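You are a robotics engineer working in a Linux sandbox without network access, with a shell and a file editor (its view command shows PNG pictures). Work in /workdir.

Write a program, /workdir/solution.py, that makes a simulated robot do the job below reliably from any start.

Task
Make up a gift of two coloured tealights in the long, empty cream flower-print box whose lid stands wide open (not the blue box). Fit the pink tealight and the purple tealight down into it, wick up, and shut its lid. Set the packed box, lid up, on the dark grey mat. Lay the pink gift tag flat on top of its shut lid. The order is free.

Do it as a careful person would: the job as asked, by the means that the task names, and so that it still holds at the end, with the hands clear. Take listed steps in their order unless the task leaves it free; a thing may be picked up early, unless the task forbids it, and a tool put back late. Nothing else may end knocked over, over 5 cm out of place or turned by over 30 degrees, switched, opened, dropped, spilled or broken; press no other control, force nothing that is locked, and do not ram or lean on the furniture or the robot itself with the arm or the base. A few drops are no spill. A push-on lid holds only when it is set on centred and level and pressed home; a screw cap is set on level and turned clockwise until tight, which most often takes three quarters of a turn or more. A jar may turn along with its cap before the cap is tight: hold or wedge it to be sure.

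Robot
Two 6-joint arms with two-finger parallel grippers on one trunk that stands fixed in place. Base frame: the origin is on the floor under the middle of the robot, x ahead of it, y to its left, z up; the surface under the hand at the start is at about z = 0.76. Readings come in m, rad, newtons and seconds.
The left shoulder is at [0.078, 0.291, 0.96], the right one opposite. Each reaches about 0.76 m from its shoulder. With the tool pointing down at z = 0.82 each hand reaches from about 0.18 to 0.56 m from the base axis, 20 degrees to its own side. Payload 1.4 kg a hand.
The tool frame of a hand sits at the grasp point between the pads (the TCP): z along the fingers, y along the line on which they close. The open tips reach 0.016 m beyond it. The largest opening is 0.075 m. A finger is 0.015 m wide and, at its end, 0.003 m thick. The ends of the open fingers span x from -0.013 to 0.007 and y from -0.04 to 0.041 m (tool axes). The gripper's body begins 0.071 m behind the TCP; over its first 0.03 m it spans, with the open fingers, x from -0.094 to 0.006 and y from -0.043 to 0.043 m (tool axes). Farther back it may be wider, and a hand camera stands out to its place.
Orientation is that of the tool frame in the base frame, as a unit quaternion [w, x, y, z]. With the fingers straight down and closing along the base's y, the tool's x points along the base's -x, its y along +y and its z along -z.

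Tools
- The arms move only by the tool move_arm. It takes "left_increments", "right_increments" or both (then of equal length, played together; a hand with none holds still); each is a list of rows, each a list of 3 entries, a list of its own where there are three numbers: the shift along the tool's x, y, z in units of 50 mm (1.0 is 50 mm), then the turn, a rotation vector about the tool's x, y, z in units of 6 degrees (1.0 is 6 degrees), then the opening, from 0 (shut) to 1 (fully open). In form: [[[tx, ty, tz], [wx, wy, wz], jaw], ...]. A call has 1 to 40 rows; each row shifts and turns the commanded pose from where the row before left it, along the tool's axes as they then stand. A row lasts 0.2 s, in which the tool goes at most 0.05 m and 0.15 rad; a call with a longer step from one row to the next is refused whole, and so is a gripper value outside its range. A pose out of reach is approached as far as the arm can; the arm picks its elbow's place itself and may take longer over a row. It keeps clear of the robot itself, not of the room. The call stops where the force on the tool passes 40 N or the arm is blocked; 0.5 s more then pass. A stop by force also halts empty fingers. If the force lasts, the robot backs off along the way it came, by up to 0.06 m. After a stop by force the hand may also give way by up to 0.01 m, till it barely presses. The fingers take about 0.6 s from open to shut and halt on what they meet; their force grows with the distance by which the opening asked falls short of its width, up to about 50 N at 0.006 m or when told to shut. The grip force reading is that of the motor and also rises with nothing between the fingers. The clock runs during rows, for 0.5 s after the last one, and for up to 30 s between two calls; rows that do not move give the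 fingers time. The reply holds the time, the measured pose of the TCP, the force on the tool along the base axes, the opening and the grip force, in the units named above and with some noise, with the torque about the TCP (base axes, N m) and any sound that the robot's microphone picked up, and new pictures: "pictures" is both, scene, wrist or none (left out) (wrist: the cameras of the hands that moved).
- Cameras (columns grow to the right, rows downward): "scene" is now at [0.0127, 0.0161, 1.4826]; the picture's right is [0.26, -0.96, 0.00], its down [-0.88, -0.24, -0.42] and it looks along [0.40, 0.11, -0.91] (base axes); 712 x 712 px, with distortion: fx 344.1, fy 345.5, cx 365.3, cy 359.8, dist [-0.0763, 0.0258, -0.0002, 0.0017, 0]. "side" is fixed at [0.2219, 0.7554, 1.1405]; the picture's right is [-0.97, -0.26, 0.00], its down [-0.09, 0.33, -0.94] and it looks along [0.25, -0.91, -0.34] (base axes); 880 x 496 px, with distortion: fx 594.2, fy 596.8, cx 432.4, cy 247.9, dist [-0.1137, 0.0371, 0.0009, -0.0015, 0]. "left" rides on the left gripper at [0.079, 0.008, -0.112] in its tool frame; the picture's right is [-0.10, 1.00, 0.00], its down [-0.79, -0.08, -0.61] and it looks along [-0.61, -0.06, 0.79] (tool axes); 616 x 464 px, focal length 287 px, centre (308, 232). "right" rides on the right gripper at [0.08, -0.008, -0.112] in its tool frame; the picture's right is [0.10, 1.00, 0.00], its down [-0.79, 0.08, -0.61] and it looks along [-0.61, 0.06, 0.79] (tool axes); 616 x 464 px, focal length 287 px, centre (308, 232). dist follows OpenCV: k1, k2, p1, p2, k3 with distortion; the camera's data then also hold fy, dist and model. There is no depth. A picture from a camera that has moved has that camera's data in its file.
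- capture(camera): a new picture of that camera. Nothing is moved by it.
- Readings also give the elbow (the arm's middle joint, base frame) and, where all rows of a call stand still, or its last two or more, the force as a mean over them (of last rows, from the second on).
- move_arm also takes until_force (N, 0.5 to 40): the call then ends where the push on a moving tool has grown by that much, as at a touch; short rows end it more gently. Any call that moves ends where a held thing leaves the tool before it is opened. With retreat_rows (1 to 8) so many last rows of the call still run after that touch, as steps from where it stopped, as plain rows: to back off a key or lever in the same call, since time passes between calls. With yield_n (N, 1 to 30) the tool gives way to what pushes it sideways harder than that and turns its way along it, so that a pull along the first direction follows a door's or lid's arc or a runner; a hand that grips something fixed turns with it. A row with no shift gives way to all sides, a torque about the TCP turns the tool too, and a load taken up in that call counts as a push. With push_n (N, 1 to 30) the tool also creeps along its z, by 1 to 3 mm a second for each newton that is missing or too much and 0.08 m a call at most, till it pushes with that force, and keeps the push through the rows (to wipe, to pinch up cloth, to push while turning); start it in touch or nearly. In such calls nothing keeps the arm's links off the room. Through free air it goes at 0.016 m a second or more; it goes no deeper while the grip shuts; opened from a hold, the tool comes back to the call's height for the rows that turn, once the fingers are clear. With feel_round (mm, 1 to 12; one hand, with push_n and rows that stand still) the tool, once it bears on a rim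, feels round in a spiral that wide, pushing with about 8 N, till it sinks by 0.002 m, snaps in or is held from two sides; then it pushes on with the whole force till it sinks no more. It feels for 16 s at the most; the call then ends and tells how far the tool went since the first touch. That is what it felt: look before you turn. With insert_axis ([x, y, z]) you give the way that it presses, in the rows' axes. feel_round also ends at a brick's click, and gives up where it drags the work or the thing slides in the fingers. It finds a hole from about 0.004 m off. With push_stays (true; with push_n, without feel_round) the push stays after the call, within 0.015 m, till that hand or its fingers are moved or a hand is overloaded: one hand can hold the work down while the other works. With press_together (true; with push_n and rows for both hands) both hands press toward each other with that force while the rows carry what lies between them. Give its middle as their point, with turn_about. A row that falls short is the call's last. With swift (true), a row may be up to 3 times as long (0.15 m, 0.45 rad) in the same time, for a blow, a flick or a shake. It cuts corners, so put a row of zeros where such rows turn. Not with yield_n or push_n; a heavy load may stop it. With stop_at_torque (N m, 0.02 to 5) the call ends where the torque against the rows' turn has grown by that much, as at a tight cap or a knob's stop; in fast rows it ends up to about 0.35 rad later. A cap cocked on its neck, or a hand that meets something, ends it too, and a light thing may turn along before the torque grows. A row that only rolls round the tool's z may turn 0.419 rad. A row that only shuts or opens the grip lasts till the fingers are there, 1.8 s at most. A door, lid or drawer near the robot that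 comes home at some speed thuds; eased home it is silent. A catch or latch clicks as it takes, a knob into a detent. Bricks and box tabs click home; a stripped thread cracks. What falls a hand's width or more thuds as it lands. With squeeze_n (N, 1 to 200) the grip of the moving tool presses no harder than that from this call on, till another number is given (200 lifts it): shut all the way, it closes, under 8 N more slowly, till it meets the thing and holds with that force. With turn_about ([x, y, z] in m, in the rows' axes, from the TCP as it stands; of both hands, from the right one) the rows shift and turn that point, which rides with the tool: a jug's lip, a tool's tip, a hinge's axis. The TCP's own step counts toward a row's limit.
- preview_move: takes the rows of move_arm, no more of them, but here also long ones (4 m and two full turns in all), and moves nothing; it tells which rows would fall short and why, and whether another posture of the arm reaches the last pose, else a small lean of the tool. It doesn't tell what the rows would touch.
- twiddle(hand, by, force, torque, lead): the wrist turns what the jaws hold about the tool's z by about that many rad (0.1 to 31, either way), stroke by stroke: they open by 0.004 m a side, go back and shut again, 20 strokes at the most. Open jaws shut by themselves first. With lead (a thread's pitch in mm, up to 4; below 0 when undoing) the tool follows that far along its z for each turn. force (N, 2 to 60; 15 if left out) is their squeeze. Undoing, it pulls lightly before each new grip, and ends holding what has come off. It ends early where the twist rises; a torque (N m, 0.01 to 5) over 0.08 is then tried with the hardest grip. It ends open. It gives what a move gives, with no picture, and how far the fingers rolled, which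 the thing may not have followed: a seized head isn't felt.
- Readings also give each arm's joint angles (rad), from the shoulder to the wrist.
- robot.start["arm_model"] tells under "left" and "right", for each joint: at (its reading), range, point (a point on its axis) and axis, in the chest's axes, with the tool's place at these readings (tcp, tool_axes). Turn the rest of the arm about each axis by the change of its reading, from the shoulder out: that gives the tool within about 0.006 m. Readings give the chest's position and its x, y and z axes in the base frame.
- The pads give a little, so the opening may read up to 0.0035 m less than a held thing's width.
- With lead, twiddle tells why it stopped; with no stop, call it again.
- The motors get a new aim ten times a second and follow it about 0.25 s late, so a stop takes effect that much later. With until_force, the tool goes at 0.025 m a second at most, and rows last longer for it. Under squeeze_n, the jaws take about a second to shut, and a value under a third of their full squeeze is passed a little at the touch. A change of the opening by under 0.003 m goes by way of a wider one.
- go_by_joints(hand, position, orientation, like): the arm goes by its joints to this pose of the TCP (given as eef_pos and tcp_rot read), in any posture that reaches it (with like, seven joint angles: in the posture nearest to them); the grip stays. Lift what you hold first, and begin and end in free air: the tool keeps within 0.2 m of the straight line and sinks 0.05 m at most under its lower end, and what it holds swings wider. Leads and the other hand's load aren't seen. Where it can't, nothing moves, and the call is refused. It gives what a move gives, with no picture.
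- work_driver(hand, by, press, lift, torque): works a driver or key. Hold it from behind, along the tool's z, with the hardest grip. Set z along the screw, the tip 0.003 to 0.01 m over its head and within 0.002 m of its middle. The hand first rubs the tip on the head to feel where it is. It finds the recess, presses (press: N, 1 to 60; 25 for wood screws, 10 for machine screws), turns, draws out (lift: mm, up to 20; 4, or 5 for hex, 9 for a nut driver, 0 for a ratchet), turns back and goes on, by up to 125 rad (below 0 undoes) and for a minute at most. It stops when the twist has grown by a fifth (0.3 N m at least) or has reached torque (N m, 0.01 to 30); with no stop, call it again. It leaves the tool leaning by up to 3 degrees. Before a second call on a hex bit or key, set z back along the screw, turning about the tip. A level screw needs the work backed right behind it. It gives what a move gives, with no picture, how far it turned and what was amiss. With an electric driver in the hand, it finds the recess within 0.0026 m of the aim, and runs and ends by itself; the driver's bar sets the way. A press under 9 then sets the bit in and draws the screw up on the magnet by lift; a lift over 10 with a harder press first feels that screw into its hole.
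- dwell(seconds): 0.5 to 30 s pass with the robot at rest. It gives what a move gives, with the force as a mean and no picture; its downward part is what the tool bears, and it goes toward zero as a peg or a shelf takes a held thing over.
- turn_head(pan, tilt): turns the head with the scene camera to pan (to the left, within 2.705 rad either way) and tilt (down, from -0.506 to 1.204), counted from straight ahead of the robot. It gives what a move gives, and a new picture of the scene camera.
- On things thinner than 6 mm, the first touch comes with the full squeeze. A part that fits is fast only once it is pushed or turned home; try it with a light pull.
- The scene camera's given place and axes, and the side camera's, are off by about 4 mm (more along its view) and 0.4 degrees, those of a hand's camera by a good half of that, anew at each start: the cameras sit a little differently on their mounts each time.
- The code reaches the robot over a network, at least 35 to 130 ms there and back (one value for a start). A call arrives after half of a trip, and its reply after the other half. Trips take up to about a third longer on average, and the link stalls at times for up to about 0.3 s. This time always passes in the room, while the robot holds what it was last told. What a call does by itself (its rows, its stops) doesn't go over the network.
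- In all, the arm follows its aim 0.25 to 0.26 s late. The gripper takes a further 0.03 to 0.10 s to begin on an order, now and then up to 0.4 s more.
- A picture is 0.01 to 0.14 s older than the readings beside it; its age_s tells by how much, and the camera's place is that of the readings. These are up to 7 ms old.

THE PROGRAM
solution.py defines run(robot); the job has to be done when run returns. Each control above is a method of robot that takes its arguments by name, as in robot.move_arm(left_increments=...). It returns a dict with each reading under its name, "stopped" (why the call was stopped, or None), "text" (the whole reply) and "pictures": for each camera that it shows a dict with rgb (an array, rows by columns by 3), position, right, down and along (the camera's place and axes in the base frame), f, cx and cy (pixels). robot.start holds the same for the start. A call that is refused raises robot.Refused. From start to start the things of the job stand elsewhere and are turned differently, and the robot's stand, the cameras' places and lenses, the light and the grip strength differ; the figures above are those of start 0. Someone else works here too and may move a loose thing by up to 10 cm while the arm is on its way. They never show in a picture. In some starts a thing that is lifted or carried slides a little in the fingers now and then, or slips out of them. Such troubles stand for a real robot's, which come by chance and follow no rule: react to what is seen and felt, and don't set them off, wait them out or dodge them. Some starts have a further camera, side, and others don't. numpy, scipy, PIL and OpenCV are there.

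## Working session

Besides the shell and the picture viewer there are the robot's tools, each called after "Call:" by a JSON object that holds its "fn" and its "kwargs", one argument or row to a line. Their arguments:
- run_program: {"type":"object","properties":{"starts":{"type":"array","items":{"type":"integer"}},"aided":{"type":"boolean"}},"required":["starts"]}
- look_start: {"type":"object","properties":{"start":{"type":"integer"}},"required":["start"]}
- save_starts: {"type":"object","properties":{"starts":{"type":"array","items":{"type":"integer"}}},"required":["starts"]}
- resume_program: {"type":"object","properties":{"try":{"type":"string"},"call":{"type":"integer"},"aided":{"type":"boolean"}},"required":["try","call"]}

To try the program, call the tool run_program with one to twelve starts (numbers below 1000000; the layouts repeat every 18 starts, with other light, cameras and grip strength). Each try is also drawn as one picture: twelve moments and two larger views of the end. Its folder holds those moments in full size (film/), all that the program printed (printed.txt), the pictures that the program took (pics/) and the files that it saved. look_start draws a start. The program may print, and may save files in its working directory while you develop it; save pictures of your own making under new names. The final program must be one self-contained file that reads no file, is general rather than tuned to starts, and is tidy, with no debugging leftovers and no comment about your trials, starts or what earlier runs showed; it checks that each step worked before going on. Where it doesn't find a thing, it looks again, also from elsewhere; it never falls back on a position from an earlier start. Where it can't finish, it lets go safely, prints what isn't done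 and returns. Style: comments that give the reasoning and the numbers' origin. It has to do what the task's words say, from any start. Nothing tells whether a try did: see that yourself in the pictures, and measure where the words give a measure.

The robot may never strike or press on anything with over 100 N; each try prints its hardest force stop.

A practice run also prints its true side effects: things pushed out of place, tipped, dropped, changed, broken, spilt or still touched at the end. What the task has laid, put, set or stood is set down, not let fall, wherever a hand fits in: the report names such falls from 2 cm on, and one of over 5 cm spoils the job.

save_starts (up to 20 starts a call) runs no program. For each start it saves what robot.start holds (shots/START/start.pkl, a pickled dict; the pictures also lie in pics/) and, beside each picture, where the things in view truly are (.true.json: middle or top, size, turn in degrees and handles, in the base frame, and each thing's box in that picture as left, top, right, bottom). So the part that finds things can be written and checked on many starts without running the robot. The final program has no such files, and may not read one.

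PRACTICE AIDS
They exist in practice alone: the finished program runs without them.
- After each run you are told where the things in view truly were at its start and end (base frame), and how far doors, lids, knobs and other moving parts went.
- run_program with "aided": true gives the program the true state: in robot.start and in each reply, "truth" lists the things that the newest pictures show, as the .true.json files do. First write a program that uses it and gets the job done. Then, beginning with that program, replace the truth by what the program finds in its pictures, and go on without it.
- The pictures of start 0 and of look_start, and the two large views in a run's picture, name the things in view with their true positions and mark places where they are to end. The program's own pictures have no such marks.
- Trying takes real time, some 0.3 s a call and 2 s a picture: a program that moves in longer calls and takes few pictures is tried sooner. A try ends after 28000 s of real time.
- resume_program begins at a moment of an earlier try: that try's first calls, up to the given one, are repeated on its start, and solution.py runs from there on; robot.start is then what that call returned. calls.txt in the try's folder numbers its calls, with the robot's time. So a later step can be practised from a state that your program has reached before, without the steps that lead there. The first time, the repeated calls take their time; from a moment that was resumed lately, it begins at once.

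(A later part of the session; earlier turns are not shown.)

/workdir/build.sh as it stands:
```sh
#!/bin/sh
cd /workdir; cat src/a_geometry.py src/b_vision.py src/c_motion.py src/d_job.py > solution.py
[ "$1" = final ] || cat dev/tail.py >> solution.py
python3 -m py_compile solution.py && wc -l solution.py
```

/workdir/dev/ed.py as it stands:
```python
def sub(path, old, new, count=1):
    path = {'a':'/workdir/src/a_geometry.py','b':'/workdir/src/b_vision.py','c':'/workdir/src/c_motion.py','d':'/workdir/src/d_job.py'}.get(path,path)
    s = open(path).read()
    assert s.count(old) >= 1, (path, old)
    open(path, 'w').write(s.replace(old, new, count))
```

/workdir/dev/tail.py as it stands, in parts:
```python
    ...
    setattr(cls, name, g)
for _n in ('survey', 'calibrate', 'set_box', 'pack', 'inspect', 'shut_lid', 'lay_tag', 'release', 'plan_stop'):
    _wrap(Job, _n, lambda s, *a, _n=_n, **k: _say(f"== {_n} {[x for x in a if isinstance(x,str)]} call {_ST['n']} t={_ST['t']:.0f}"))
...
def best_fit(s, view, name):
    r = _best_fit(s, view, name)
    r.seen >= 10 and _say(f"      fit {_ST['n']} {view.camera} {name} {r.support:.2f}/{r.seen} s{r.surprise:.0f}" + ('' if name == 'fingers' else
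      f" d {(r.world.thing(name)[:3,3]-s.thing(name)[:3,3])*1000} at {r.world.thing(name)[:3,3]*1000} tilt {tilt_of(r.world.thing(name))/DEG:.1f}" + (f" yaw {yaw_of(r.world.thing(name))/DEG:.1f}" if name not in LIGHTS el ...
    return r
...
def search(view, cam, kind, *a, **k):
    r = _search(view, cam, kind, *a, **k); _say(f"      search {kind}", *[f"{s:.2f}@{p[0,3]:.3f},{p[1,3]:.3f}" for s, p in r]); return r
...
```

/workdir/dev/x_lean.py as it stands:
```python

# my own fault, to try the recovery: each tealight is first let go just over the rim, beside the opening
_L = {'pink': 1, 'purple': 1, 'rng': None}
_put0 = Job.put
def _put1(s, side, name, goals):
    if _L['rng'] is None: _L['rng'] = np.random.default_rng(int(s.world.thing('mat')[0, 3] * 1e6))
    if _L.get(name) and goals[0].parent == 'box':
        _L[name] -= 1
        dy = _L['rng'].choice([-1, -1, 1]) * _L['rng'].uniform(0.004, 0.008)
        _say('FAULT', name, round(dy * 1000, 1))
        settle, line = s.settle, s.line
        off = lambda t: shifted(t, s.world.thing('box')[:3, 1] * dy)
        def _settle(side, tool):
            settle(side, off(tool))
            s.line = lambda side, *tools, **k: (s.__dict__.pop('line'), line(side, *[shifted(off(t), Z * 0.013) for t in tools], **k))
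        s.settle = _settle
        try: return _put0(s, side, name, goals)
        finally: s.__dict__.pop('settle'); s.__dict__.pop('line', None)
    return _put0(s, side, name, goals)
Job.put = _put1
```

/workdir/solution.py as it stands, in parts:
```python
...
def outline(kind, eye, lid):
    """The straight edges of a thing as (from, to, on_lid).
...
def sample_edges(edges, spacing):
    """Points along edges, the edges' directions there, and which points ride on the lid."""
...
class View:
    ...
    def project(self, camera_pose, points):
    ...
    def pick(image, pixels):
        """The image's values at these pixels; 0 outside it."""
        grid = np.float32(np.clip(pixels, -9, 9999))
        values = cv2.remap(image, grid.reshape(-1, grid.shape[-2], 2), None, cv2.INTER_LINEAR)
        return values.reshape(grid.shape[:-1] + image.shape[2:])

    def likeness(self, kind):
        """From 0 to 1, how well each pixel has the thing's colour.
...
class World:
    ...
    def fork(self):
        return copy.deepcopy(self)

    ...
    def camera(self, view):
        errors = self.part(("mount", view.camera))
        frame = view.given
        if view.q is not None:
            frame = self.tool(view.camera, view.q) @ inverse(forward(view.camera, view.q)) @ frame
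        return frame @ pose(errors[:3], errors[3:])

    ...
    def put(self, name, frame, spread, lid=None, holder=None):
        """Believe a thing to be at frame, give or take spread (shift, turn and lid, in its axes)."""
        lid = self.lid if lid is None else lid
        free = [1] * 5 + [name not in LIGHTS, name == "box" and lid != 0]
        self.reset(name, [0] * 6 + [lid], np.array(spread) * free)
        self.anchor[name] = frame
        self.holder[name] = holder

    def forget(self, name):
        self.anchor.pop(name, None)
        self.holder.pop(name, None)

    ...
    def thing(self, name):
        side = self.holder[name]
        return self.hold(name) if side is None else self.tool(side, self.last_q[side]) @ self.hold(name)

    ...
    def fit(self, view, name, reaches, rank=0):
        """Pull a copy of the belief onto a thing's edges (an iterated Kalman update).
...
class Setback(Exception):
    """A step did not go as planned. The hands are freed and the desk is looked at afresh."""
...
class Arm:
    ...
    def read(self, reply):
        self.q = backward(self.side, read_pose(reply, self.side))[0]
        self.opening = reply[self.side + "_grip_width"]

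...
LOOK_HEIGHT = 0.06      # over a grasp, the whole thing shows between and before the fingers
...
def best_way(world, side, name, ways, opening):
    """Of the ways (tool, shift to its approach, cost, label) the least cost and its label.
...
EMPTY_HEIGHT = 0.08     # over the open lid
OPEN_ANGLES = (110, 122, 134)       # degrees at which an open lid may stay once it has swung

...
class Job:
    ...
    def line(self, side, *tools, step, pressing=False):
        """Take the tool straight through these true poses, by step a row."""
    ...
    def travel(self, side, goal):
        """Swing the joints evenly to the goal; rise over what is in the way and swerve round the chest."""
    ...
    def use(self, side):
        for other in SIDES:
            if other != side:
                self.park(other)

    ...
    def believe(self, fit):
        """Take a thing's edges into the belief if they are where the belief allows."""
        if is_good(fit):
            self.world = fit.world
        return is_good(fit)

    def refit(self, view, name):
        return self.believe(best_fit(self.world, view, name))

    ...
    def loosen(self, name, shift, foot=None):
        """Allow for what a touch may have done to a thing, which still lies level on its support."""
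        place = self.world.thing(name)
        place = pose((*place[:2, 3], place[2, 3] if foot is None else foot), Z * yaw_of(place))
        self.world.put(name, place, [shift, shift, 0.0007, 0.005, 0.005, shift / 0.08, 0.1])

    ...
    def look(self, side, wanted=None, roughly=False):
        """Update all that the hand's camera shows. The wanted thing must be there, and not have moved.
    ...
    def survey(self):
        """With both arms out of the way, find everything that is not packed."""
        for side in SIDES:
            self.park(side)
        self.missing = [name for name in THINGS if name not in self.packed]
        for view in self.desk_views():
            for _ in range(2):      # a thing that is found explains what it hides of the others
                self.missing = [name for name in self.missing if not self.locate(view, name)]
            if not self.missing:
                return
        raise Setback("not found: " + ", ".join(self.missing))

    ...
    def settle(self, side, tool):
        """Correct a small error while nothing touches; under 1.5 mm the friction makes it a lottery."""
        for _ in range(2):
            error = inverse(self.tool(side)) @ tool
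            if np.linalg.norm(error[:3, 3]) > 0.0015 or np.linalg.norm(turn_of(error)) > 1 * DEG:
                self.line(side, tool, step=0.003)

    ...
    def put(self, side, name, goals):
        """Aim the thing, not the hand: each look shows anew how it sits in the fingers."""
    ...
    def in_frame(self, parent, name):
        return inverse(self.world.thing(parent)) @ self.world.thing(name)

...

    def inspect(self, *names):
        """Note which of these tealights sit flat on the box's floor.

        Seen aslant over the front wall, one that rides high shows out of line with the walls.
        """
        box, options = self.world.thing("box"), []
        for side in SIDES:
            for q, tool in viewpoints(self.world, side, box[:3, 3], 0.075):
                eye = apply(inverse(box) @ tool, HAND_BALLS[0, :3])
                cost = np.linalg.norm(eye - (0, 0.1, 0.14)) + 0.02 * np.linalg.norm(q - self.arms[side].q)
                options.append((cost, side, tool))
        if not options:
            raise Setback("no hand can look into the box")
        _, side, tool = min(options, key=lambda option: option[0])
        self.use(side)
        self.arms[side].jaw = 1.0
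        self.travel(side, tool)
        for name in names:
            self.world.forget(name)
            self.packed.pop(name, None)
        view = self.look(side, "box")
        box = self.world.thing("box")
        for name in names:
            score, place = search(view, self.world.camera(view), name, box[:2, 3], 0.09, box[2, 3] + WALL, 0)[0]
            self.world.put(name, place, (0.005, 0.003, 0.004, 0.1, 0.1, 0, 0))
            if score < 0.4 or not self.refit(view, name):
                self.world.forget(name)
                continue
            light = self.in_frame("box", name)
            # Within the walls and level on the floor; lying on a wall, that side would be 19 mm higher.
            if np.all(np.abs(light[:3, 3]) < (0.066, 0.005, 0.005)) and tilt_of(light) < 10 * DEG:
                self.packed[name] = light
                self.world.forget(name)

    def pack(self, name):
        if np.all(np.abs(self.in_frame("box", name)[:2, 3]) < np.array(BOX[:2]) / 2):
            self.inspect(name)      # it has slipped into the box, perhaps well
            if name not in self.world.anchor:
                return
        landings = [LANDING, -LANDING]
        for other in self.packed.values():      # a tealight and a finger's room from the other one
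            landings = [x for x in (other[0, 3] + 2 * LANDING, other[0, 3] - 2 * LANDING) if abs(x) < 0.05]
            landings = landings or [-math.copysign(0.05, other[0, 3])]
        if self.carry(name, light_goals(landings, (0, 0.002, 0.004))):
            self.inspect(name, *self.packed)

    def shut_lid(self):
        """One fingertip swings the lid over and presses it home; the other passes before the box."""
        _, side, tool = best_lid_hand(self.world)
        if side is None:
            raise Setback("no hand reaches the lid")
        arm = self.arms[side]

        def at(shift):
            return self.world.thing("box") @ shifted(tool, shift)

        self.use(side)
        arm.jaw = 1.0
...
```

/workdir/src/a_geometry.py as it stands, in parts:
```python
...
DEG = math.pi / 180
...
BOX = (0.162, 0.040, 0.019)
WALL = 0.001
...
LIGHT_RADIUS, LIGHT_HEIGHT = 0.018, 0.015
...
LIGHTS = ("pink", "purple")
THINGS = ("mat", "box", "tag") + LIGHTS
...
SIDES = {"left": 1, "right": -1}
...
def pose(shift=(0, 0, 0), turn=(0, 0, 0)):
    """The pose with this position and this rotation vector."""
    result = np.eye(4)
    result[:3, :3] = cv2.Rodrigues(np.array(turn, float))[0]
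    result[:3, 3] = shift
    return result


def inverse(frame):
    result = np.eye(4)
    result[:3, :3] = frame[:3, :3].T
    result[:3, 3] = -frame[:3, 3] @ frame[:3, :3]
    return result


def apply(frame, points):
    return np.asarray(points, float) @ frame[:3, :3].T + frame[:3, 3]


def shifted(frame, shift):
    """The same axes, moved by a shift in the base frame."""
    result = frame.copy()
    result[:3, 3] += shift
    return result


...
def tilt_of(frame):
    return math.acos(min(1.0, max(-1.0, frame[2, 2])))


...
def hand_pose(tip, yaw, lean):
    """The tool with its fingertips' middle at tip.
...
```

```bash
cd /workdir && cp -r src dev/src_v3 && python3 - <<'E'
exec(open('/workdir/dev/ed.py').read())
sub('d','''    def inspect(self, *names):
        """Note which of these tealights sit flat on the box's floor.

        Seen aslant over the front wall, one that rides high shows out of line with the walls.
        """
''','''    def is_over_box(self, name):
        return (name in LIGHTS and name in self.world.anchor and "box" in self.world.anchor
                and np.all(np.abs(self.in_frame("box", name)[:2, 3]) < np.array(BOX[:2]) / 2))

    def fit_in_box(self, view, name, turn):
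        """A tealight on the box's floor, tipped by this turn, fitted where most of its wax shows.

        Lying flat, it has only the 1 mm of play between the walls.
        """
        world, tilt = self.world.fork(), np.linalg.norm(turn)
        middle = WALL + LIGHT_RADIUS * math.sin(tilt) + LIGHT_HEIGHT / 2 * math.cos(tilt)
        places = [world.thing("box") @ pose((x, 0, middle), turn) @ pose(-Z * LIGHT_HEIGHT / 2)
                  for x in np.arange(-0.062, 0.063, 0.002)]
        ring = sample_edges(outline(name, Z, 0), 0.01)[0] * (0.8, 0.8, 1)
        pixels = view.project(world.camera(view), np.array([apply(place, ring) for place in places]))
        wax = view.pick(view.likeness(name), pixels).mean(axis=1)
        play, slant = (0.003, 0.15) if tilt else (0.001, 0.02)
        world.put(name, places[int(np.median(np.flatnonzero(wax >= 0.9 * wax.max())))],
                  (0.004, play, play, slant, slant, 0, 0))
        return best_fit(world, view, name)

    def inspect(self, *names):
        """Note which of these tealights sit flat on the box's floor, and how the others lean.

        Seen aslant over the front wall, one that leans shows out of line with the walls: fitted
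        as flat, it meets under 0.8 of its rim, and only with the belief bent.
        """
''')
sub('d','''        box = self.world.thing("box")
        for name in names:
            score, place = search(view, self.world.camera(view), name, box[:2, 3], 0.09, box[2, 3] + WALL, 0)[0]
            self.world.put(name, place, (0.005, 0.003, 0.004, 0.1, 0.1, 0, 0))
            if score < 0.4 or not self.refit(view, name):
                self.world.forget(name)
                continue
            light = self.in_frame("box", name)
            # Within the walls and level on the floor; lying on a wall, that side would be 19 mm higher.
            if np.all(np.abs(light[:3, 3]) < (0.066, 0.005, 0.005)) and tilt_of(light) < 10 * DEG:
                self.packed[name] = light
                self.world.forget(name)

    def pack(self, name):
        if np.all(np.abs(self.in_frame("box", name)[:2, 3]) < np.array(BOX[:2]) / 2):
            self.inspect(name)      # it has slipped into the box, perhaps well
            if name not in self.world.anchor:
                return
        landings''','''        for name in names:
            flat = self.fit_in_box(view, name, (0, 0, 0))
            if flat.support - 0.02 * flat.surprise > 0.68:
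                self.packed[name] = inverse(flat.world.thing("box")) @ flat.world.thing(name)
            else:
                fits = [self.fit_in_box(view, name, axis * LEANING) for axis in (X, -X, Y, -Y)]
                self.believe(max(fits, key=lambda fit: fit.support - 0.02 * fit.surprise))

    def press_home(self, name):
        """Across its diagonal a tealight is as wide as the box, so it may wedge aslant.

        The shut fingertips press on the wax, half way to its high side and clear of the wick,
        until they are 2 mm under where it would lie flat.
        """
        box, light = self.world.thing("box"), self.in_frame("box", name)
        uphill = -light[:2, 2] / max(np.linalg.norm(light[:2, 2]), 0.01)
        spot = (*(apply(light, Z * LIGHT_HEIGHT)[:2] + uphill * 0.01), WALL + LIGHT_HEIGHT)
        tools = [hand_pose(spot, yaw * DEG, lean * DEG) for yaw in range(0, 360, 30) for lean in (0, 10, 20)]
        ways = [(box @ tool, Z * LOOK_HEIGHT, 3 * (math.pi - tilt_of(tool)), tool) for tool in tools]
        _, tool, side = min(((*best_way(self.world, side, name, ways, 0), side) for side in SIDES),
                            key=lambda option: option[0])
        if tool is None:
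            raise Setback(f"no hand reaches the {name} in the box")

        def over(height):
            return shifted(self.world.thing("box") @ tool, Z * height)

        self.use(side)
        self.arms[side].jaw = 0.0
        self.travel(side, over(LOOK_HEIGHT))
        self.look(side, "box")
        self.line(side, over(0.03), step=0.01)
        self.settle(side, over(0.03))
        self.line(side, over(-0.002), step=0.003, pressing=True)
        self.line(side, over(LOOK_HEIGHT), step=0.01)
        self.loosen("box", 0.003)

    def pack(self, name):
        if self.is_over_box(name):      # it leans, or it has slipped into the box, perhaps well
            self.inspect(name)
            if name in self.world.anchor:
                self.press_home(name)
                self.inspect(name, *self.packed)
            return
        landings''')
sub('d','''        self.missing = [name for name in THINGS if name not in self.packed]
''','''        self.missing = [name for name in THINGS if not (name in self.packed or self.is_over_box(name))]
''')
sub('d','''"""With both arms out of the way, find everything that is not packed."""''','''"""With both arms out of the way, find everything but what is in the box: that takes a closer look."""''')
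sub('d','''OPEN_ANGLES = (110''','''LEANING = math.asin((BOX[2] - WALL) / (2 * LIGHT_RADIUS))       # a tealight between floor and rim
OPEN_ANGLES = (110''')
E
sed -i "s/for _n in ('survey', /for _n in ('press_home', 'survey', /" dev/tail.py
grep -n "def hand_points" -A14 src/a_geometry.py
./build.sh && cat dev/x_lean.py >> solution.py
```

```text
176:def hand_points(opening):
177-    """Points on the fingers' edges and under the camera, in the tool's frame.
178-
179-    A finger is a wedge: its back flares by 0.85 and its thickness by 0.3 of the depth from its tip.
180-    """
181-    fingers = [(x, sign * (opening / 2 + y), TIP - depth)
182-               for depth in np.arange(0, 0.07, 0.004) for sign in (1, -1)
183-               for x in (0.0054, -0.0054 - 0.85 * depth) for y in (0, 0.0027 + 0.3 * depth)]
184-    camera = [(x, y, z) for x, z in ((0.06, -0.095), (0.08, -0.11), (0.105, -0.13)) for y in (-0.03, 0, 0.03)]
185-    return np.array(fingers + camera)
186-
187-
188-def read_pose(reply, side):
189-    w, *axis = reply[side + "_tcp_rot"]
190-    size = np.linalg.norm(axis)
1857 solution.py
```

Call:
{"fn": "run_program", "kwargs": {
  "starts": [521,522,524,526,528,534],
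  "aided": true
}}

```text
start 521: the program ran to its end; ended at 1653 s after 501 calls; force stops 0; side effects: none; picture: runs/067_start521/film.png
truly, at the start (base frame, m): tealight middle [0.497, -0.159, 0.772], turned -180.0 degrees; flowered gift box top [0.535, -0.045, 0.766], turned 99.0 degrees; tealight middle [0.582, 0.187, 0.767], turned -4.0 degrees; flowered gift box lid middle [0.505, -0.05, 0.805], turned to 120.2 degrees (shut 0.0, open 135.0); flowered gift box middle [0.535, -0.045, 0.774], turned 99.0 degrees; piercing mat top [0.327, -0.085, 0.769], turned -18.0 degrees; chipboard tag middle [0.356, -0.209, 0.761], turned 38.0 degrees; piercing mat middle [0.327, -0.085, 0.764], turned -14.0 degrees; bone folder middle [0.579, -0.207, 0.768], turned -148.0 degrees; ball stylus middle [0.609, -0.232, 0.77], turned -164.0 degrees; grid pad middle [0.62, -0.098, 0.762], turned -90.0 degrees; paper piercer middle [0.632, -0.066, 0.77], turned -64.0 degrees; tape runner middle [0.685, -0.278, 0.773], turned 6.0 degrees; finished gift middle [0.696, -0.142, 0.782], turned -132.0 degrees; peach paper sheet middle [0.545, -0.5, 0.76], its own corners [[0.467, -0.398, 0.761], [0.475, -0.608, 0.76], [0.622, -0.602, 0.76], [0.615, -0.393, 0.76]], 100% lying open; ribbon middle [0.6, 0.037, 0.771], its own corners [[0.57, 0.052, 0.776], [0.57, 0.052, 0.767], [0.581, 0.007, 0.767], [0.58, 0.007, 0.776]], 13% lying open
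truly, at the end (base frame, m): tealight middle [0.353, -0.06, 0.783], turned 100.0 degrees; flowered gift box top [0.329, -0.084, 0.77], turned -135.0 degrees; tealight middle [0.582, 0.187, 0.767], turned -4.0 degrees; flowered gift box lid middle [0.352, -0.107, 0.807], turned to 129.5 degrees (shut 0.0, open 135.0); flowered gift box middle [0.329, -0.084, 0.778], turned -135.0 degrees; piercing mat top [0.327, -0.085, 0.769], turned -18.0 degrees; chipboard tag middle [0.356, -0.209, 0.761], turned 38.0 degrees; score board middle [0.55, 0.504, 0.767], turned -90.0 degrees; powdered tag middle [0.505, -0.725, 0.761], turned -85.0 degrees; peach paper sheet middle [0.545, -0.5, 0.76], its own corners [[0.467, -0.398, 0.761], [0.475, -0.608, 0.76], [0.622, -0.602, 0.76], [0.615, -0.393, 0.76]], 100% lying open
truly, parts that move: flowered gift box lid turns from 0 (shut) to 135 (open) degrees: 120.2 at the start, 120.2 to 129.5 on the way, 129.5 at the end
Not done: packing the pink tealight; packing the purple tealight; shutting the lid; laying the tag on the lid

start 522: the program ran to its end; ended at 865 s after 261 calls; force stops 0; side effects: none; picture: runs/067_start522/film.png
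truly, at the start (base frame, m): tealight middle [0.5, -0.063, 0.772], turned -110.0 degrees; flowered gift box top [0.485, 0.055, 0.766], turned 99.0 degrees; tealight middle [0.516, 0.274, 0.767], turned -159.0 degrees; flowered gift box lid middle [0.455, 0.05, 0.805], turned to 120.2 degrees (shut 0.0, open 135.0); flowered gift box middle [0.485, 0.055, 0.774], turned 99.0 degrees; piercing mat top [0.312, 0.18, 0.769], turned 148.0 degrees; chipboard tag middle [0.333, -0.18, 0.761], turned 6.0 degrees; piercing mat middle [0.312, 0.18, 0.764], turned 152.0 degrees; peach paper sheet middle [0.495, -0.4, 0.76], its own corners [[0.417, -0.298, 0.761], [0.425, -0.508, 0.76], [0.573, -0.502, 0.76], [0.565, -0.292, 0.76]], 100% lying open; powdered tag middle [0.455, -0.625, 0.761], turned -85.0 degrees; ribbon middle [0.55, 0.137, 0.771], its own corners [[0.52, 0.152, 0.776], [0.52, 0.152, 0.767], [0.531, 0.107, 0.767], [0.53, 0.107, 0.776]], 13% lying open; peach ribbon spool middle [0.552, 0.137, 0.771], turned -90.0 degrees; chipboard tag middle [0.465, 0.4, 0.761], turned -82.0 degrees; rubber stamp middle [0.63, -0.44, 0.773], turned -80.0 degrees; glue stick middle [0.64, -0.53, 0.808], turned -90.0 degrees; paper piercer middle [0.582, 0.034, 0.77], turned -64.0 degrees
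truly, at the end (base frame, m): tealight middle [0.346, 0.154, 0.783], turned -54.0 degrees; flowered gift box top [0.313, 0.154, 0.77], turned 0.0 degrees; tealight middle [0.282, 0.155, 0.777], turned -53.0 degrees; flowered gift box lid middle [0.313, 0.164, 0.809], turned to 65.3 degrees (shut 0.0, open 135.0); flowered gift box middle [0.313, 0.154, 0.778], turned 0.0 degrees; piercing mat top [0.312, 0.179, 0.769], turned 148.0 degrees; chipboard tag middle [0.333, -0.18, 0.761], turned 6.0 degrees; powdered tag middle [0.455, -0.625, 0.761], turned -85.0 degrees; chipboard tag middle [0.465, 0.4, 0.761], turned -82.0 degrees; score board middle [0.5, 0.604, 0.767], turned -90.0 degrees; peach paper sheet middle [0.495, -0.4, 0.76], its own corners [[0.417, -0.298, 0.761], [0.425, -0.508, 0.76], [0.573, -0.502, 0.76], [0.565, -0.292, 0.76]], 100% lying open; heat tile middle [0.5, -0.76, 0.763], turned -90.0 degrees
truly, parts that move: flowered gift box lid turns from 0 (shut) to 135 (open) degrees: 120.2 at the start, 65 to 135 on the way, 65.3 at the end; green gift box lid turns from 0 (shut) to 135 (open) degrees: -0 at the start, -0 to -0 on the way, -0 at the end
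Looking afresh: the left arm stopped: it fell short
Looking afresh: no hand can bring the box to its place
Looking afresh: no hand can bring the box to its place
Looking afresh: no hand can bring the box to its place
Looking afresh: the mat is not where it was
Looking afresh: the mat is not where it was
Looking afresh: the mat is not where it was
Not done: bringing the open box within reach; shutting the lid; setting the box on the mat; laying the tag on the lid

start 524: the program ran to its end; ended at 614 s after 242 calls; force stops 0; side effects: none; picture: runs/067_start524/film.png
truly, at the start (base frame, m): tealight middle [0.531, -0.074, 0.772], turned 103.0 degrees; flowered gift box top [0.535, 0.055, 0.766], turned 99.0 degrees; tealight middle [0.477, 0.305, 0.767], turned 62.0 degrees; flowered gift box lid middle [0.505, 0.05, 0.805], turned to 120.2 degrees (shut 0.0, open 135.0); flowered gift box middle [0.535, 0.055, 0.774], turned 99.0 degrees; piercing mat top [0.269, 0.147, 0.769], turned 17.0 degrees; chipboard tag middle [0.258, -0.053, 0.761], turned -119.0 degrees; piercing mat middle [0.269, 0.147, 0.764], turned 21.0 degrees; peach paper sheet middle [0.545, -0.4, 0.76], its own corners [[0.467, -0.298, 0.761], [0.475, -0.508, 0.76], [0.623, -0.502, 0.76], [0.615, -0.293, 0.76]], 100% lying open; chipboard tag middle [0.515, 0.4, 0.761], turned -82.0 degrees; ribbon middle [0.6, 0.137, 0.771], its own corners [[0.57, 0.152, 0.776], [0.57, 0.152, 0.767], [0.581, 0.107, 0.767], [0.58, 0.107, 0.776]], 13% lying open; peach ribbon spool middle [0.602, 0.137, 0.771], turned -90.0 degrees; powdered tag middle [0.505, -0.625, 0.761], turned -85.0 degrees; chipboard tag middle [0.59, 0.41, 0.761], turned -96.0 degrees; paper piercer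 middle [0.632, 0.034, 0.77], turned -64.0 degrees; grid pad middle [0.62, 0.002, 0.762], turned -90.0 degrees
truly, at the end (base frame, m): tealight middle [0.224, 0.175, 0.788], turned -47.0 degrees; flowered gift box top [0.266, 0.146, 0.77], turned -46.0 degrees; tealight middle [0.477, 0.305, 0.767], turned 62.0 degrees; flowered gift box lid middle [0.288, 0.168, 0.808], turned to 124.3 degrees (shut 0.0, open 135.0); flowered gift box middle [0.266, 0.146, 0.778], turned -46.0 degrees; piercing mat top [0.269, 0.147, 0.769], turned 17.0 degrees; chipboard tag middle [0.258, -0.053, 0.761], turned -119.0 degrees; powdered tag middle [0.505, -0.625, 0.761], turned -85.0 degrees
truly, parts that move: flowered gift box lid turns from 0 (shut) to 135 (open) degrees: 120.2 at the start, 120.2 to 124.3 on the way, 124.3 at the end; green gift box lid turns from 0 (shut) to 135 (open) degrees: -0 at the start, -0 to -0 on the way, -0 at the end; press crank turns from 0 (shut) to 360 (open) degrees: -0 at the start, -0 to -0 on the way, -0 at the end
Looking afresh: the pink is not where it was
Looking afresh: not found: pink
Looking afresh: not found: pink
Looking afresh: not found: pink
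Looking afresh: the pink is not where it was
Looking afresh: the pink is not where it was
Looking afresh: the pink is not where it was
Not done: packing the pink tealight; packing the purple tealight; shutting the lid; laying the tag on the lid

start 526: the program ran to its end; ended at 2010 s after 557 calls; force stops 0; side effects: none; picture: runs/067_start526/film.png
truly, at the start (base frame, m): tealight middle [0.469, -0.071, 0.772], turned -54.0 degrees; tealight middle [0.549, 0.249, 0.767], turned -168.0 degrees; flowered gift box lid middle [0.455, 0.05, 0.805], turned to 120.2 degrees (shut 0.0, open 135.0); flowered gift box middle [0.485, 0.055, 0.774], turned 99.0 degrees; piercing mat top [0.31, 0.044, 0.769], turned 77.0 degrees; chipboard tag middle [0.246, -0.11, 0.761], turned 150.0 degrees; piercing mat middle [0.31, 0.044, 0.764], turned 80.0 degrees; bone folder middle [0.529, -0.106, 0.768], turned -148.0 degrees; ball stylus middle [0.559, -0.132, 0.77], turned -164.0 degrees; grid pad middle [0.57, 0.002, 0.762], turned -90.0 degrees; ribbon middle [0.55, 0.137, 0.771], its own corners [[0.52, 0.152, 0.776], [0.52, 0.152, 0.767], [0.531, 0.107, 0.767], [0.53, 0.107, 0.776]], 13% lying open; peach ribbon spool middle [0.552, 0.137, 0.771], turned -90.0 degrees; paper piercer middle [0.582, 0.034, 0.77], turned -64.0 degrees; tape runner middle [0.635, -0.178, 0.773], turned 6.0 degrees; chipboard tag middle [0.465, 0.4, 0.761], turned -82.0 degrees; peach paper sheet middle [0.495, -0.4, 0.76], its own corners [[0.417, -0.298, 0.761], [0.425, -0.508, 0.76], [0.573, -0.502, 0.76], [0.565, -0.292, 0.76]], 100% lying open
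truly, at the end (base frame, m): tealight middle [0.332, 0.02, 0.784], turned -56.0 degrees; flowered gift box top [0.31, 0.043, 0.77], turned -46.0 degrees; tealight middle [0.549, 0.249, 0.767], turned -168.0 degrees; flowered gift box lid middle [0.334, 0.068, 0.805], turned to 135.0 degrees (shut 0.0, open 135.0); flowered gift box middle [0.31, 0.043, 0.778], turned -46.0 degrees; piercing mat top [0.31, 0.044, 0.769], turned 76.0 degrees; chipboard tag middle [0.246, -0.11, 0.761], turned 150.0 degrees; powdered tag middle [0.455, -0.625, 0.761], turned -85.0 degrees; chipboard tag middle [0.465, 0.4, 0.761], turned -82.0 degrees; score board middle [0.5, 0.604, 0.767], turned -90.0 degrees; peach paper sheet middle [0.495, -0.4, 0.76], its own corners [[0.417, -0.298, 0.761], [0.425, -0.508, 0.76], [0.573, -0.502, 0.76], [0.565, -0.292, 0.76]], 100% lying open
truly, parts that move: flowered gift box lid turns from 0 (shut) to 135 (open) degrees: 120.2 at the start, 120.2 to 135 on the way, 135 at the end
Not done: packing the pink tealight; packing the purple tealight; shutting the lid; laying the tag on the lid

start 528: the program ran to its end; ended at 2136 s after 530 calls; force stops 0; side effects: none; picture: runs/067_start528/film.png
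truly, at the start (base frame, m): tealight middle [0.536, -0.114, 0.772], turned 169.0 degrees; flowered gift box top [0.535, 0.005, 0.766], turned 99.0 degrees; tealight middle [0.485, 0.218, 0.767], turned 173.0 degrees; flowered gift box lid middle [0.505, 0.0, 0.805], turned to 120.2 degrees (shut 0.0, open 135.0); flowered gift box middle [0.535, 0.005, 0.774], turned 99.0 degrees; piercing mat top [0.29, 0.095, 0.769], turned -166.0 degrees; chipboard tag middle [0.308, -0.238, 0.761], turned 10.0 degrees; piercing mat middle [0.29, 0.095, 0.764], turned -162.0 degrees; chipboard tag middle [0.515, 0.35, 0.761], turned -82.0 degrees; ribbon middle [0.6, 0.087, 0.771], its own corners [[0.57, 0.102, 0.776], [0.57, 0.102, 0.767], [0.581, 0.057, 0.767], [0.58, 0.057, 0.776]], 13% lying open; peach ribbon spool middle [0.602, 0.087, 0.771], turned -90.0 degrees; peach paper sheet middle [0.545, -0.45, 0.76], its own corners [[0.467, -0.348, 0.761], [0.475, -0.558, 0.76], [0.623, -0.552, 0.76], [0.615, -0.343, 0.76]], 100% lying open; chipboard tag middle [0.59, 0.36, 0.761], turned -96.0 degrees; bead pot lid middle [0.71, 0.207, 0.784], turned -90.0 degrees; paper piercer middle [0.632, -0.016, 0.77], turned -64.0 degrees; grid pad middle [0.62, -0.048, 0.762], turned -90.0 degrees
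truly, at the end (base frame, m): tealight middle [0.264, 0.12, 0.783], turned -171.0 degrees; flowered gift box top [0.287, 0.096, 0.77], turned -46.0 degrees; tealight middle [0.485, 0.218, 0.767], turned 173.0 degrees; flowered gift box lid middle [0.312, 0.12, 0.805], turned to 135.0 degrees (shut 0.0, open 135.0); flowered gift box middle [0.287, 0.096, 0.778], turned -46.0 degrees; piercing mat top [0.29, 0.095, 0.769], turned -166.0 degrees; chipboard tag middle [0.308, -0.238, 0.761], turned 10.0 degrees; powdered tag middle [0.505, -0.675, 0.761], turned -85.0 degrees
truly, parts that move: flowered gift box lid turns from 0 (shut) to 135 (open) degrees: 120.2 at the start, 120.2 to 135 on the way, 135 at the end; green gift box lid turns from 0 (shut) to 135 (open) degrees: -0 at the start, -0 to -0 on the way, -0 at the end
Not done: packing the pink tealight; packing the purple tealight; shutting the lid; laying the tag on the lid

start 534: the program ran to its end; ended at 330 s after 124 calls; force stops 0; side effects: none; picture: runs/067_start534/film.png
truly, at the start (base frame, m): tealight middle [0.511, -0.118, 0.772], turned -130.0 degrees; flowered gift box top [0.535, 0.005, 0.766], turned 99.0 degrees; tealight middle [0.616, 0.258, 0.767], turned 136.0 degrees; flowered gift box lid middle [0.505, 0.0, 0.805], turned to 120.2 degrees (shut 0.0, open 135.0); flowered gift box middle [0.535, 0.005, 0.774], turned 99.0 degrees; piercing mat top [0.342, 0.154, 0.769], turned 154.0 degrees; chipboard tag middle [0.312, -0.112, 0.761], turned -147.0 degrees; piercing mat middle [0.342, 0.154, 0.764], turned 158.0 degrees; peach paper sheet middle [0.545, -0.45, 0.76], its own corners [[0.467, -0.348, 0.761], [0.475, -0.558, 0.76],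 [0.623, -0.552, 0.76], [0.615, -0.343, 0.76]], 100% lying open; chipboard tag middle [0.515, 0.35, 0.761], turned -82.0 degrees; powdered tag middle [0.505, -0.675, 0.761], turned -85.0 degrees; ribbon middle [0.6, 0.087, 0.771], its own corners [[0.57, 0.102, 0.776], [0.57, 0.102, 0.767], [0.581, 0.057, 0.767], [0.58, 0.057, 0.776]], 13% lying open; peach ribbon spool middle [0.602, 0.087, 0.771], turned -90.0 degrees; chipboard tag middle [0.59, 0.36, 0.761], turned -96.0 degrees
truly, at the end (base frame, m): tealight middle [0.375, 0.141, 0.777], turned -110.0 degrees; flowered gift box top [0.347, 0.155, 0.77], turned -30.0 degrees; tealight middle [0.316, 0.174, 0.777], turned -165.0 degrees; flowered gift box lid middle [0.346, 0.153, 0.788], turned to -0.0 degrees (shut 0.0, open 135.0); flowered gift box middle [0.347, 0.155, 0.778], turned -30.0 degrees; piercing mat top [0.342, 0.154, 0.769], turned 154.0 degrees; chipboard tag middle [0.349, 0.155, 0.79], turned 150.0 degrees; powdered tag middle [0.505, -0.675, 0.761], turned -85.0 degrees; score board middle [0.55, 0.554, 0.767], turned -90.0 degrees
truly, parts that move: flowered gift box lid turns from 0 (shut) to 135 (open) degrees: 120.2 at the start, -0 to 125.6 on the way, -0 at the end; punch lever turns from 0 (shut) to 20 (open) degrees: -0 at the start, -0 to -0 on the way, -0 at the end
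The gift is made up.
```

```bash
cd /workdir && for d in runs/067_start52{1,6,8}; do echo $d; grep -n "== press_home" -A12 $d/out.txt | grep -v " mat \| tag " | cut -c1-170 | head -24; grep -E "fit .* (pink|purple) .*truth" $d/out.txt | awk '{print $NF}' | uniq | tr '\n' ' '; echo; done; echo; grep -E "FAULT|   packed|PRINT|== press" runs/067_start522/out.txt | cut -c1-200;  grep -E "fit .* (pink|purple) .*truth" runs/067_start522/out.txt | grep -v scene| tail -14 | cut -c1-170
```

```text
runs/067_start521
155:== press_home ['pink'] call 69 t=210
156-   70 line r to [353.3 -65.5 859.9] err [-1.2  0.1 -0.9] rot [-0.1 -0.3 -0. ] f [-6.3, -5.3, -0.6] w 0.0001
158-      fit 71 right pink 1.00/17 s4 d [ 0.6 -0.3 -1. ] at [352.5 -62.6 775.9] tilt 27.4 truth-est [ 0.5  3.6 -6.9] tilt 25
159-      fit 71 right box 1.00/76 s2 d [-0.1  0.   0.3] at [326.9 -83.9 768.2] tilt 0.1 yaw 45.5 lid 118 truth-est [ 2.1 -0.1  0.8] tilt 0
160-   72 line r to [353.2 -65.4 830.2] err [-0.  -0.2 -0.9] rot [-0.1  0.5  0.4] f [-0.2, 1.3, 1.7] w 0.0001
161-   73 line r to [353.2 -65.4 798.2] err [ 0.1  0.6 15. ] rot [ 0.1 -0.3 -0.2] f [3.7, 3.7, 11.3] w 0.0001
162-   74 line r to [353.2 -65.4 860.2] err [-0.5 -1.2 -2.8] rot [-0.   0.1 -0.4] f [0.0, -0.3, -3.2] w 0.0001
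163-== inspect ['pink'] call 74 t=226
164-   75 line r to [326.5 -83.7 863.8] err [0.3 1.4 1.4] rot [ 0.1 -0.3 -0.1] f [3.6, 2.8, 0.4] w 0.0749
167-      fit 76 right box 0.96/166 s0 d [ 0.8 -0.4 -0.1] at [327.7 -84.3 768.1] tilt 0.0 yaw 45.4 lid 119 truth-est [1.3 0.3 0.9] tilt 0
--
195:== press_home ['pink'] call 80 t=247
196-   81 line r to [355.3 -64.7 859.8] err [ 0.8 -0.2  0.3] rot [-0.3 -0.2  0.3] f [-6.0, -4.1, -0.4] w 0.0
198-      fit 82 right pink 1.00/17 s4 d [ 0.4 -0.3 -0.9] at [354.1 -62.4 776.3] tilt 28.0 truth-est [-1.1  3.4 -7.3] tilt 25
199-      fit 82 right box 1.00/77 s2 d [-0.1  0.1  0.3] at [327.5 -83.8 768.2] tilt 0.0 yaw 45.5 lid 118 truth-est [ 1.5 -0.2  0.8] tilt 0
200-   83 line r to [355.1 -64.6 830.1] err [-0.3  0.3  0.2] rot [-0.1 -0.1  0.1] f [-1.1, 1.0, 1.9] w 0.0
201-   84 line r to [355.1 -64.6 798.1] err [-0.2  0.2 14.7] rot [-0.1 -0.2  0.1] f [-1.4, 0.2, 7.2] w 0.0
202-   85 line r to [355.1 -64.6 860.1] err [ 1.1  0.7 -0.4] rot [-0.   0.3  0.1] f [0.1, 0.2, -2.5] w 0.0
203-== inspect ['pink'] call 85 t=264
204-   86 line r to [327.  -83.6 863.8] err [0.3 0.8 3.2] rot [ 0.3 -0.4 -0.2] f [3.0, 2.4, 0.4] w 0.0745
207-      fit 87 right box 0.96/167 s0 d [ 0.5 -0.3 -0.1] at [328.  -84.1 768.1] tilt 0.0 yaw 45.4 lid 119 truth-est [1.  0.1 0.9] tilt 0
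--
235:== press_home ['pink'] call 91 t=284
236-   92 line r to [353.8 -65.4 859.9] err [ 0.4 -1.  -0.2] rot [-0.2 -0.1 -0. ] f [-3.2, -1.3, -0.6] w 0.0
0 1 28 0 27 0 25 BAD 25 0 BAD 25 0 25 BAD 25 BAD 25 0 25 BAD 25 BAD 25 0 25 BAD 25 0 25 BAD 25 0 25 24 0 BAD 24 0 24 0 24 0 24 0 24 BAD 24 BAD 24 0 24 BAD 24 0 BAD 24 23 BAD 23 0 23 0 23 BAD 23 0 23 0 23 0 23 0 23 0 23 0 23 0 BAD 23 0 23 0 23 0 23 0 23 22 0 22 0 22 0 22 BAD 22 0 22 0 22 BAD 22 0 22 0 22 0 22 BAD 22 0 22 0 22 0 22 0 22 
runs/067_start526
155:== press_home ['pink'] call 68 t=209
156-   69 line r to [ 152.3 -553.7  976. ] err [-2.   0.2  1.2] rot [-0.2  0.2  0.3] f [0.5, 0.4, -1.0] w 0.0748
157-   70 line l to [332.5  22.4 860.6] err [-0.7 -0.5 -1.3] rot [-0.6  0.3  0.4] f [-2.7, 2.1, 0.8] w 0.0
160-      fit 71 left pink 0.94/16 s2 d [-1.   0.4  0.6] at [330.5  21.3 779.5] tilt 34.2 truth-est [  1.5  -1.3 -12.5] tilt 32
161-      fit 71 left box 1.00/76 s5 d [-0.4 -0.4  0.5] at [306.3  39.8 769.1] tilt 0.1 yaw 134.1 lid 124 truth-est [ 3.7  3.2 -0.1] tilt 0
162-   72 line l to [332.1  22.  831.1] err [-0.3  0.2 -0.4] rot [ 0.1 -0.1  0.1] f [0.4, 0.0, 1.2] w 0.0
163-   73 line l to [332.1  22.  799.1] err [-1.3 -0.4 13.6] rot [ 0.2 -0.1 -0.2] f [-2.3, 2.1, 8.5] w 0.0
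164-   74 line l to [332.1  22.  861.1] err [-1.3  1.7 -3.3] rot [ 0.4  0.4 -0.4] f [-4.7, 3.1, -3.2] w 0.0
165-== inspect ['pink'] call 74 t=231
166-   75 line l to [305.9  39.6 864.7] err [ 0.2 -0.9  0.7] rot [0.1 0.1 0.1] f [1.3, -2.1, -0.3] w 0.075
--
199:== press_home ['pink'] call 80 t=253
200-   81 line r to [ 152.3 -553.7  976. ] err [ 1.6 -1.2 -1. ] rot [ 0.1 -0.4  0.1] f [2.2, -3.5, 1.5] w 0.0748
201-   82 line l to [333.4  21.  860.9] err [-1.6 -1.7  1.7] rot [-0.5  0.   0.1] f [-3.4, 3.2, 0.3] w 0.0
204-      fit 83 left pink 0.94/18 s2 d [ 0.2  0.7 -0.6] at [331.8  20.2 778.5] tilt 32.2 truth-est [ 0.2  0.8 -9.5] tilt 30
205-      fit 83 left box 0.99/78 s2 d [-0.3 -0.1  0.3] at [305.9  40.3 769.2] tilt 0.1 yaw 134.2 lid 124 truth-est [ 4.1  2.7 -0.2] tilt 0
206-   84 line l to [333.1  20.8 831.2] err [ 0.6  0.5 -1.3] rot [ 0.2 -0.1  0.2] f [0.1, -0.8, 2.0] w 0.0
207-   85 line l to [333.1  20.8 831.2] err [ 0.2  0.5 -0.5] rot [ 0.1  0.1 -0.2] f [-0.1, -0.1, -0.1] w 0.0
208-   86 line l to [333.1  20.8 799.2] err [ 0.3 -0.2 14.3] rot [-0.  -0.2 -0.3] f [-0.2, -0.2, 7.9] w 0.0
209-   87 line l to [333.1  20.8 861.2] err [ 0.1 -0.2 -1.5] rot [ 0.2 -0.  -0.1] f [2.7, -3.0, -1.2] w 0.0
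210-== inspect ['pink'] call 87 t=279
211-   88 line l to [305.5  40.  864.8] err [1.1 1.4 0.1] rot [-0.1  0.   0.1] f [2.8, -2.6, -1.3] w 0.0746
--
244:== press_home ['pink'] call 93 t=302
0 1 27 0 BAD 32 0 BAD 32 0 30 BAD 30 0 30 BAD 30 0 BAD 30 0 30 BAD 30 0 30 0 BAD 30 0 30 0 30 0 30 BAD 30 0 30 BAD 30 0 30 BAD 30 0 BAD 30 0 30 BAD 30 0 30 0 30 BAD 30 0 BAD 30 0 30 0 30 0 30 0 30 0 BAD 29 0 BAD 29 0 29 0 29 BAD 29 0 29 BAD 29 0 29 0 29 BAD 29 0 29 0 BAD 29 0 BAD 29 0 BAD 29 0 29 BAD 29 0 29 0 29 BAD 29 0 28 0 BAD 28 0 28 0 28 BAD 28 0 28 0 BAD 28 0 BAD 28 0 28 BAD 28 0 28 0 BAD 28 0 BAD 28 0 28 BAD 28 0 27 0 27 0 27 0 27 0 25 0 25 BAD 25 BAD 25 0 25 0 25 0 25 BAD 25 0 BAD 25 0 24 0 24 0 BAD 24 0 24 BAD 24 0 24 BAD 24 0 24 BAD 24 0 24 BAD 24 0 24 0 24 0 24 0 24 BAD 24 BAD 24 0 24 0 24 0 24 BAD 24 BAD 24 
runs/067_start528
153:== press_home ['pink'] call 70 t=216
154-   71 line r to [ 152.3 -553.7  976. ] err [-0.5  0.   1.4] rot [-0.1  0.4  0. ] f [1.6, -4.3, 0.9] w 0.0747
155-   72 line l to [271.7 121.5 860.4] err [-0.8 -0.2 -0.8] rot [-0.2  0.3 -0.3] f [-2.1, 1.6, 1.1] w 0.0001
157-      fit 73 left pink 0.95/20 s2 d [ 0.4  0.5 -1.2] at [270.1 120.6 777.2] tilt 29.0 truth-est [ -6.1  -0.6 -10.2] tilt 25
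158-      fit 73 left purple 0.94/32 s1 d [ 0.2  0.1 -0.6] at [487.3 215.4 760.1] tilt 0.4 truth-est [-2.3  2.6 -0.1] tilt 0
159-      fit 73 left box 0.91/73 s2 d [-0.1 -0.2  0.4] at [289.3  94.6 768.7] tilt 0.1 yaw 134.1 lid 124 truth-est [-2.3  1.4  0.3] tilt 0
160-   74 line l to [271.6 121.3 830.8] err [ 0.9 -0.2  1. ] rot [-0.1 -0.1 -0. ] f [3.2, -2.3, 1.2] w 0.0001
161-   75 line l to [271.6 121.3 798.8] err [ 0.5 -0.3 13.2] rot [-0.1 -0.4 -0.1] f [-0.3, 1.4, 12.5] w 0.0001
162-   76 line l to [271.6 121.3 860.8] err [0.3 1.1 0.3] rot [ 0.1 -0.1  0.1] f [0.4, -1.5, -2.1] w 0.0001
163-== inspect ['pink'] call 76 t=237
164-   77 line l to [289.   94.2 864.3] err [ 1.1 -0.7  1.9] rot [-0.1 -0.   0. ] f [0.3, 0.3, -1.8] w 0.0744
--
194:== press_home ['pink'] call 82 t=262
195-   83 line r to [ 152.3 -553.7  976. ] err [-0.1 -1.2  1.7] rot [-0.5  0.   0.2] f [0.7, -3.3, -0.3] w 0.0747
196-   84 line l to [271.3 122.4 860.7] err [ 0.9 -1.4  1.3] rot [-0.2  0.   0.1] f [0.0, 0.3, 1.1] w 0.0
198-      fit 85 left pink 1.00/22 s1 d [ 0.4  1.2 -1.5] at [269.3 121.4 776.7] tilt 26.6 truth-est [-5.3 -1.4 -9.7] tilt 25
199-      fit 85 left purple 0.97/32 s0 d [-0. -0. -0.] at [487.6 215.6 759.7] tilt 0.5 truth-est [-2.6  2.4  0.3] tilt 0
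200-      fit 85 left box 0.96/75 s2 d [ 0.1 -0.4  0.3] at [289.3  95.  768.9] tilt 0.1 yaw 134.1 lid 124 truth-est [-2.3  1.   0.1] tilt 0
201-   86 line l to [271.4 122.  831. ] err [-0.2  0.8  0.1] rot [-0.2 -0.1  0.1] f [0.9, -0.3, 2.3] w 0.0
202-   87 line l to [271.4 122.  799. ] err [ 0.3  0.1 13. ] rot [ 0.   0.1 -0.1] f [-1.1, 1.7, 11.1] w 0.0
203-   88 line l to [271.4 122.  861. ] err [ 0.1  0.4 -0.2] rot [ 0.   0.1 -0. ] f [0.2, -0.6, -1.4] w 0.0
204-== inspect ['pink'] call 88 t=287
205-   89 line l to [289.1  94.5 864.5] err [ 1.6 -1.5  1.8] rot [-0.1 -0.3  0. ] f [1.3, -1.1, -1.9] w 0.0746
--
0 1 0 27 BAD 25 0 BAD 25 0 BAD 25 0 BAD 25 0 BAD 24 0 BAD 24 0 24 0 BAD 24 0 24 BAD 24 0 24 BAD 24 0 24 0 24 BAD 24 0 24 0 BAD 24 0 24 BAD 24 0 BAD 24 0 24 BAD 24 0 24 BAD 24 0 BAD 24 0 BAD 24 0 24 0 24 0 BAD 23 0 23 0 23 0 23 BAD 23 0 23 BAD 23 0 23 0 BAD 23 0 BAD 23 0 23 BAD 23 0 23 0 23 0 23 0 23 0 23 0 BAD 23 0 BAD 23 0 BAD 23 0 23 0 23 0 23 0 BAD 23 0 23 0 BAD 23 0 23 0 23 0 BAD 23 0 22 0 22 0 22 0 BAD 22 0 22 BAD 22 0 BAD 22 0 BAD 22 0 BAD 22 0 BAD 22 0 BAD 22 0 22 0 BAD 22 0 BAD 22 0 BAD 22 0 BAD 22 0 BAD 22 0 BAD 22 0 BAD 22 0 22 0 BAD 22 0 22 0 22 0 22 0 22 0 22 0 BAD 22 0 21 0 BAD 21 0 21 

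FAULT pink -7.4
   packed {}
   packed {}
== press_home ['pink'] call 69 t=206
   packed {}
   packed {}
== press_home ['pink'] call 83 t=262
PRINT Looking afresh: the left arm stopped: it fell short
   packed {}
== press_home ['pink'] call 95 t=300
   packed {}
   packed {}
== press_home ['pink'] call 110 t=357
   packed {}
   packed {}
== press_home ['pink'] call 125 t=414
   packed {}
   packed {}
== press_home ['pink'] call 139 t=469
   packed {'pink': (array([-35.4,  -1. ,   1.5]), 0.5)}
FAULT purple -6.3
   packed {'purple': (array([29.3, -1.9,  1.8]), 0.7), 'pink': (array([-35.1,  -1.4,   1.5]), 0.3)}
PRINT Looking afresh: no hand can bring the box to its place
PRINT Looking afresh: no hand can bring the box to its place
PRINT Looking afresh: no hand can bring the box to its place
PRINT Looking afresh: the mat is not where it was
PRINT Looking afresh: the mat is not where it was
PRINT Looking afresh: the mat is not where it was
PRINT Not done: bringing the open box within reach; shutting the lid; setting the box on the mat; laying the tag on the lid
      fit 139 right pink 0.96/26 s0 d [ 0.1 -0.2  0.4] at [341.6 179.6 777.9] tilt 32.1 truth-est [  4.4  -3.6 -11.9] tilt 28
      fit 139 right pink 0.84/32 s8 d [-3.4  0.1 -0.1] at [343.9 176.3 777.4] tilt 18.9 truth-est [  2.1  -0.3 -11.4] tilt 28
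      fit 139 right pink 0.84/32 s14 d [ 4.3 -0.4  0.2] at [340.1 175.7 777.7] tilt 12.7 truth-est [  5.9   0.3 -11.7] tilt 28
      fit 142 left pink 1.00/16 s7 d [-2.2 -1.4 -1.3] at [339.5 178.2 776.6] tilt 24.4 truth-est [  6.5  -2.2 -10.6] tilt 28
      fit 142 left purple 1.00/10 s1 d [-0.1 -0.   0. ] at [509.8 273.  760.4] tilt 0.7 truth-est [ 6.2  1.  -0.4] tilt 0
      fit 148 left purple 1.00/26 s5 d [ 0. -0.  0.] at [510.  273.  760.5] tilt 0.7 truth-est [ 6.   1.  -0.5] tilt 0
      fit 148 left pink 0.79/28 s3 d [-0.5  0.5  0.4] at [343.1 177.2 768.6] tilt 0.5 truth-est [ 2.9 -1.2 -2.6] tilt 27
      fit 152 left purple 1.00/32 s2 d [ 0.4  0.3 -0.3] at [510.2 273.3 760.2] tilt 0.7 truth-est [ 5.8  0.7 -0.2] tilt 0
      fit 154 left purple 1.00/28 s6 d [ 0.2  0.2 -0.2] at [510.5 273.5 760. ] tilt 0.7 truth-est [5.5 0.5 0. ] tilt 0
      fit 160 left purple 1.00/32 s1 d [ 0.8  0.2 -0.3] at [511.7 274.1 788.8] tilt 2.3 truth-est [ 4.3  0.9 -0.8] tilt 0
      fit 164 left purple 1.00/32 s3 d [0.7 0.2 0.3] at [279.3 173.9 812.9] tilt 29.0 truth-est [ 10.7  -2.9 -13.9] tilt 28
      fit 166 left purple 1.00/32 s1 d [-0.2  0.4 -0.4] at [276.4 177.1 801.6] tilt 28.2 truth-est [  9.6  -1.1 -10.6] tilt 27
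      fit 172 left purple 0.93/28 s7 d [0.7 0.7 0.6] at [278.1 178.3 768.9] tilt 0.6 truth-est [ 5.9 -2.3  4.1] tilt 33
      fit 172 left pink 0.75/28 s3 d [0.9 0.5 0.4] at [342.3 178.2 768.8] tilt 0.2 truth-est [ 3.7 -2.2 -1.8] tilt 24
```

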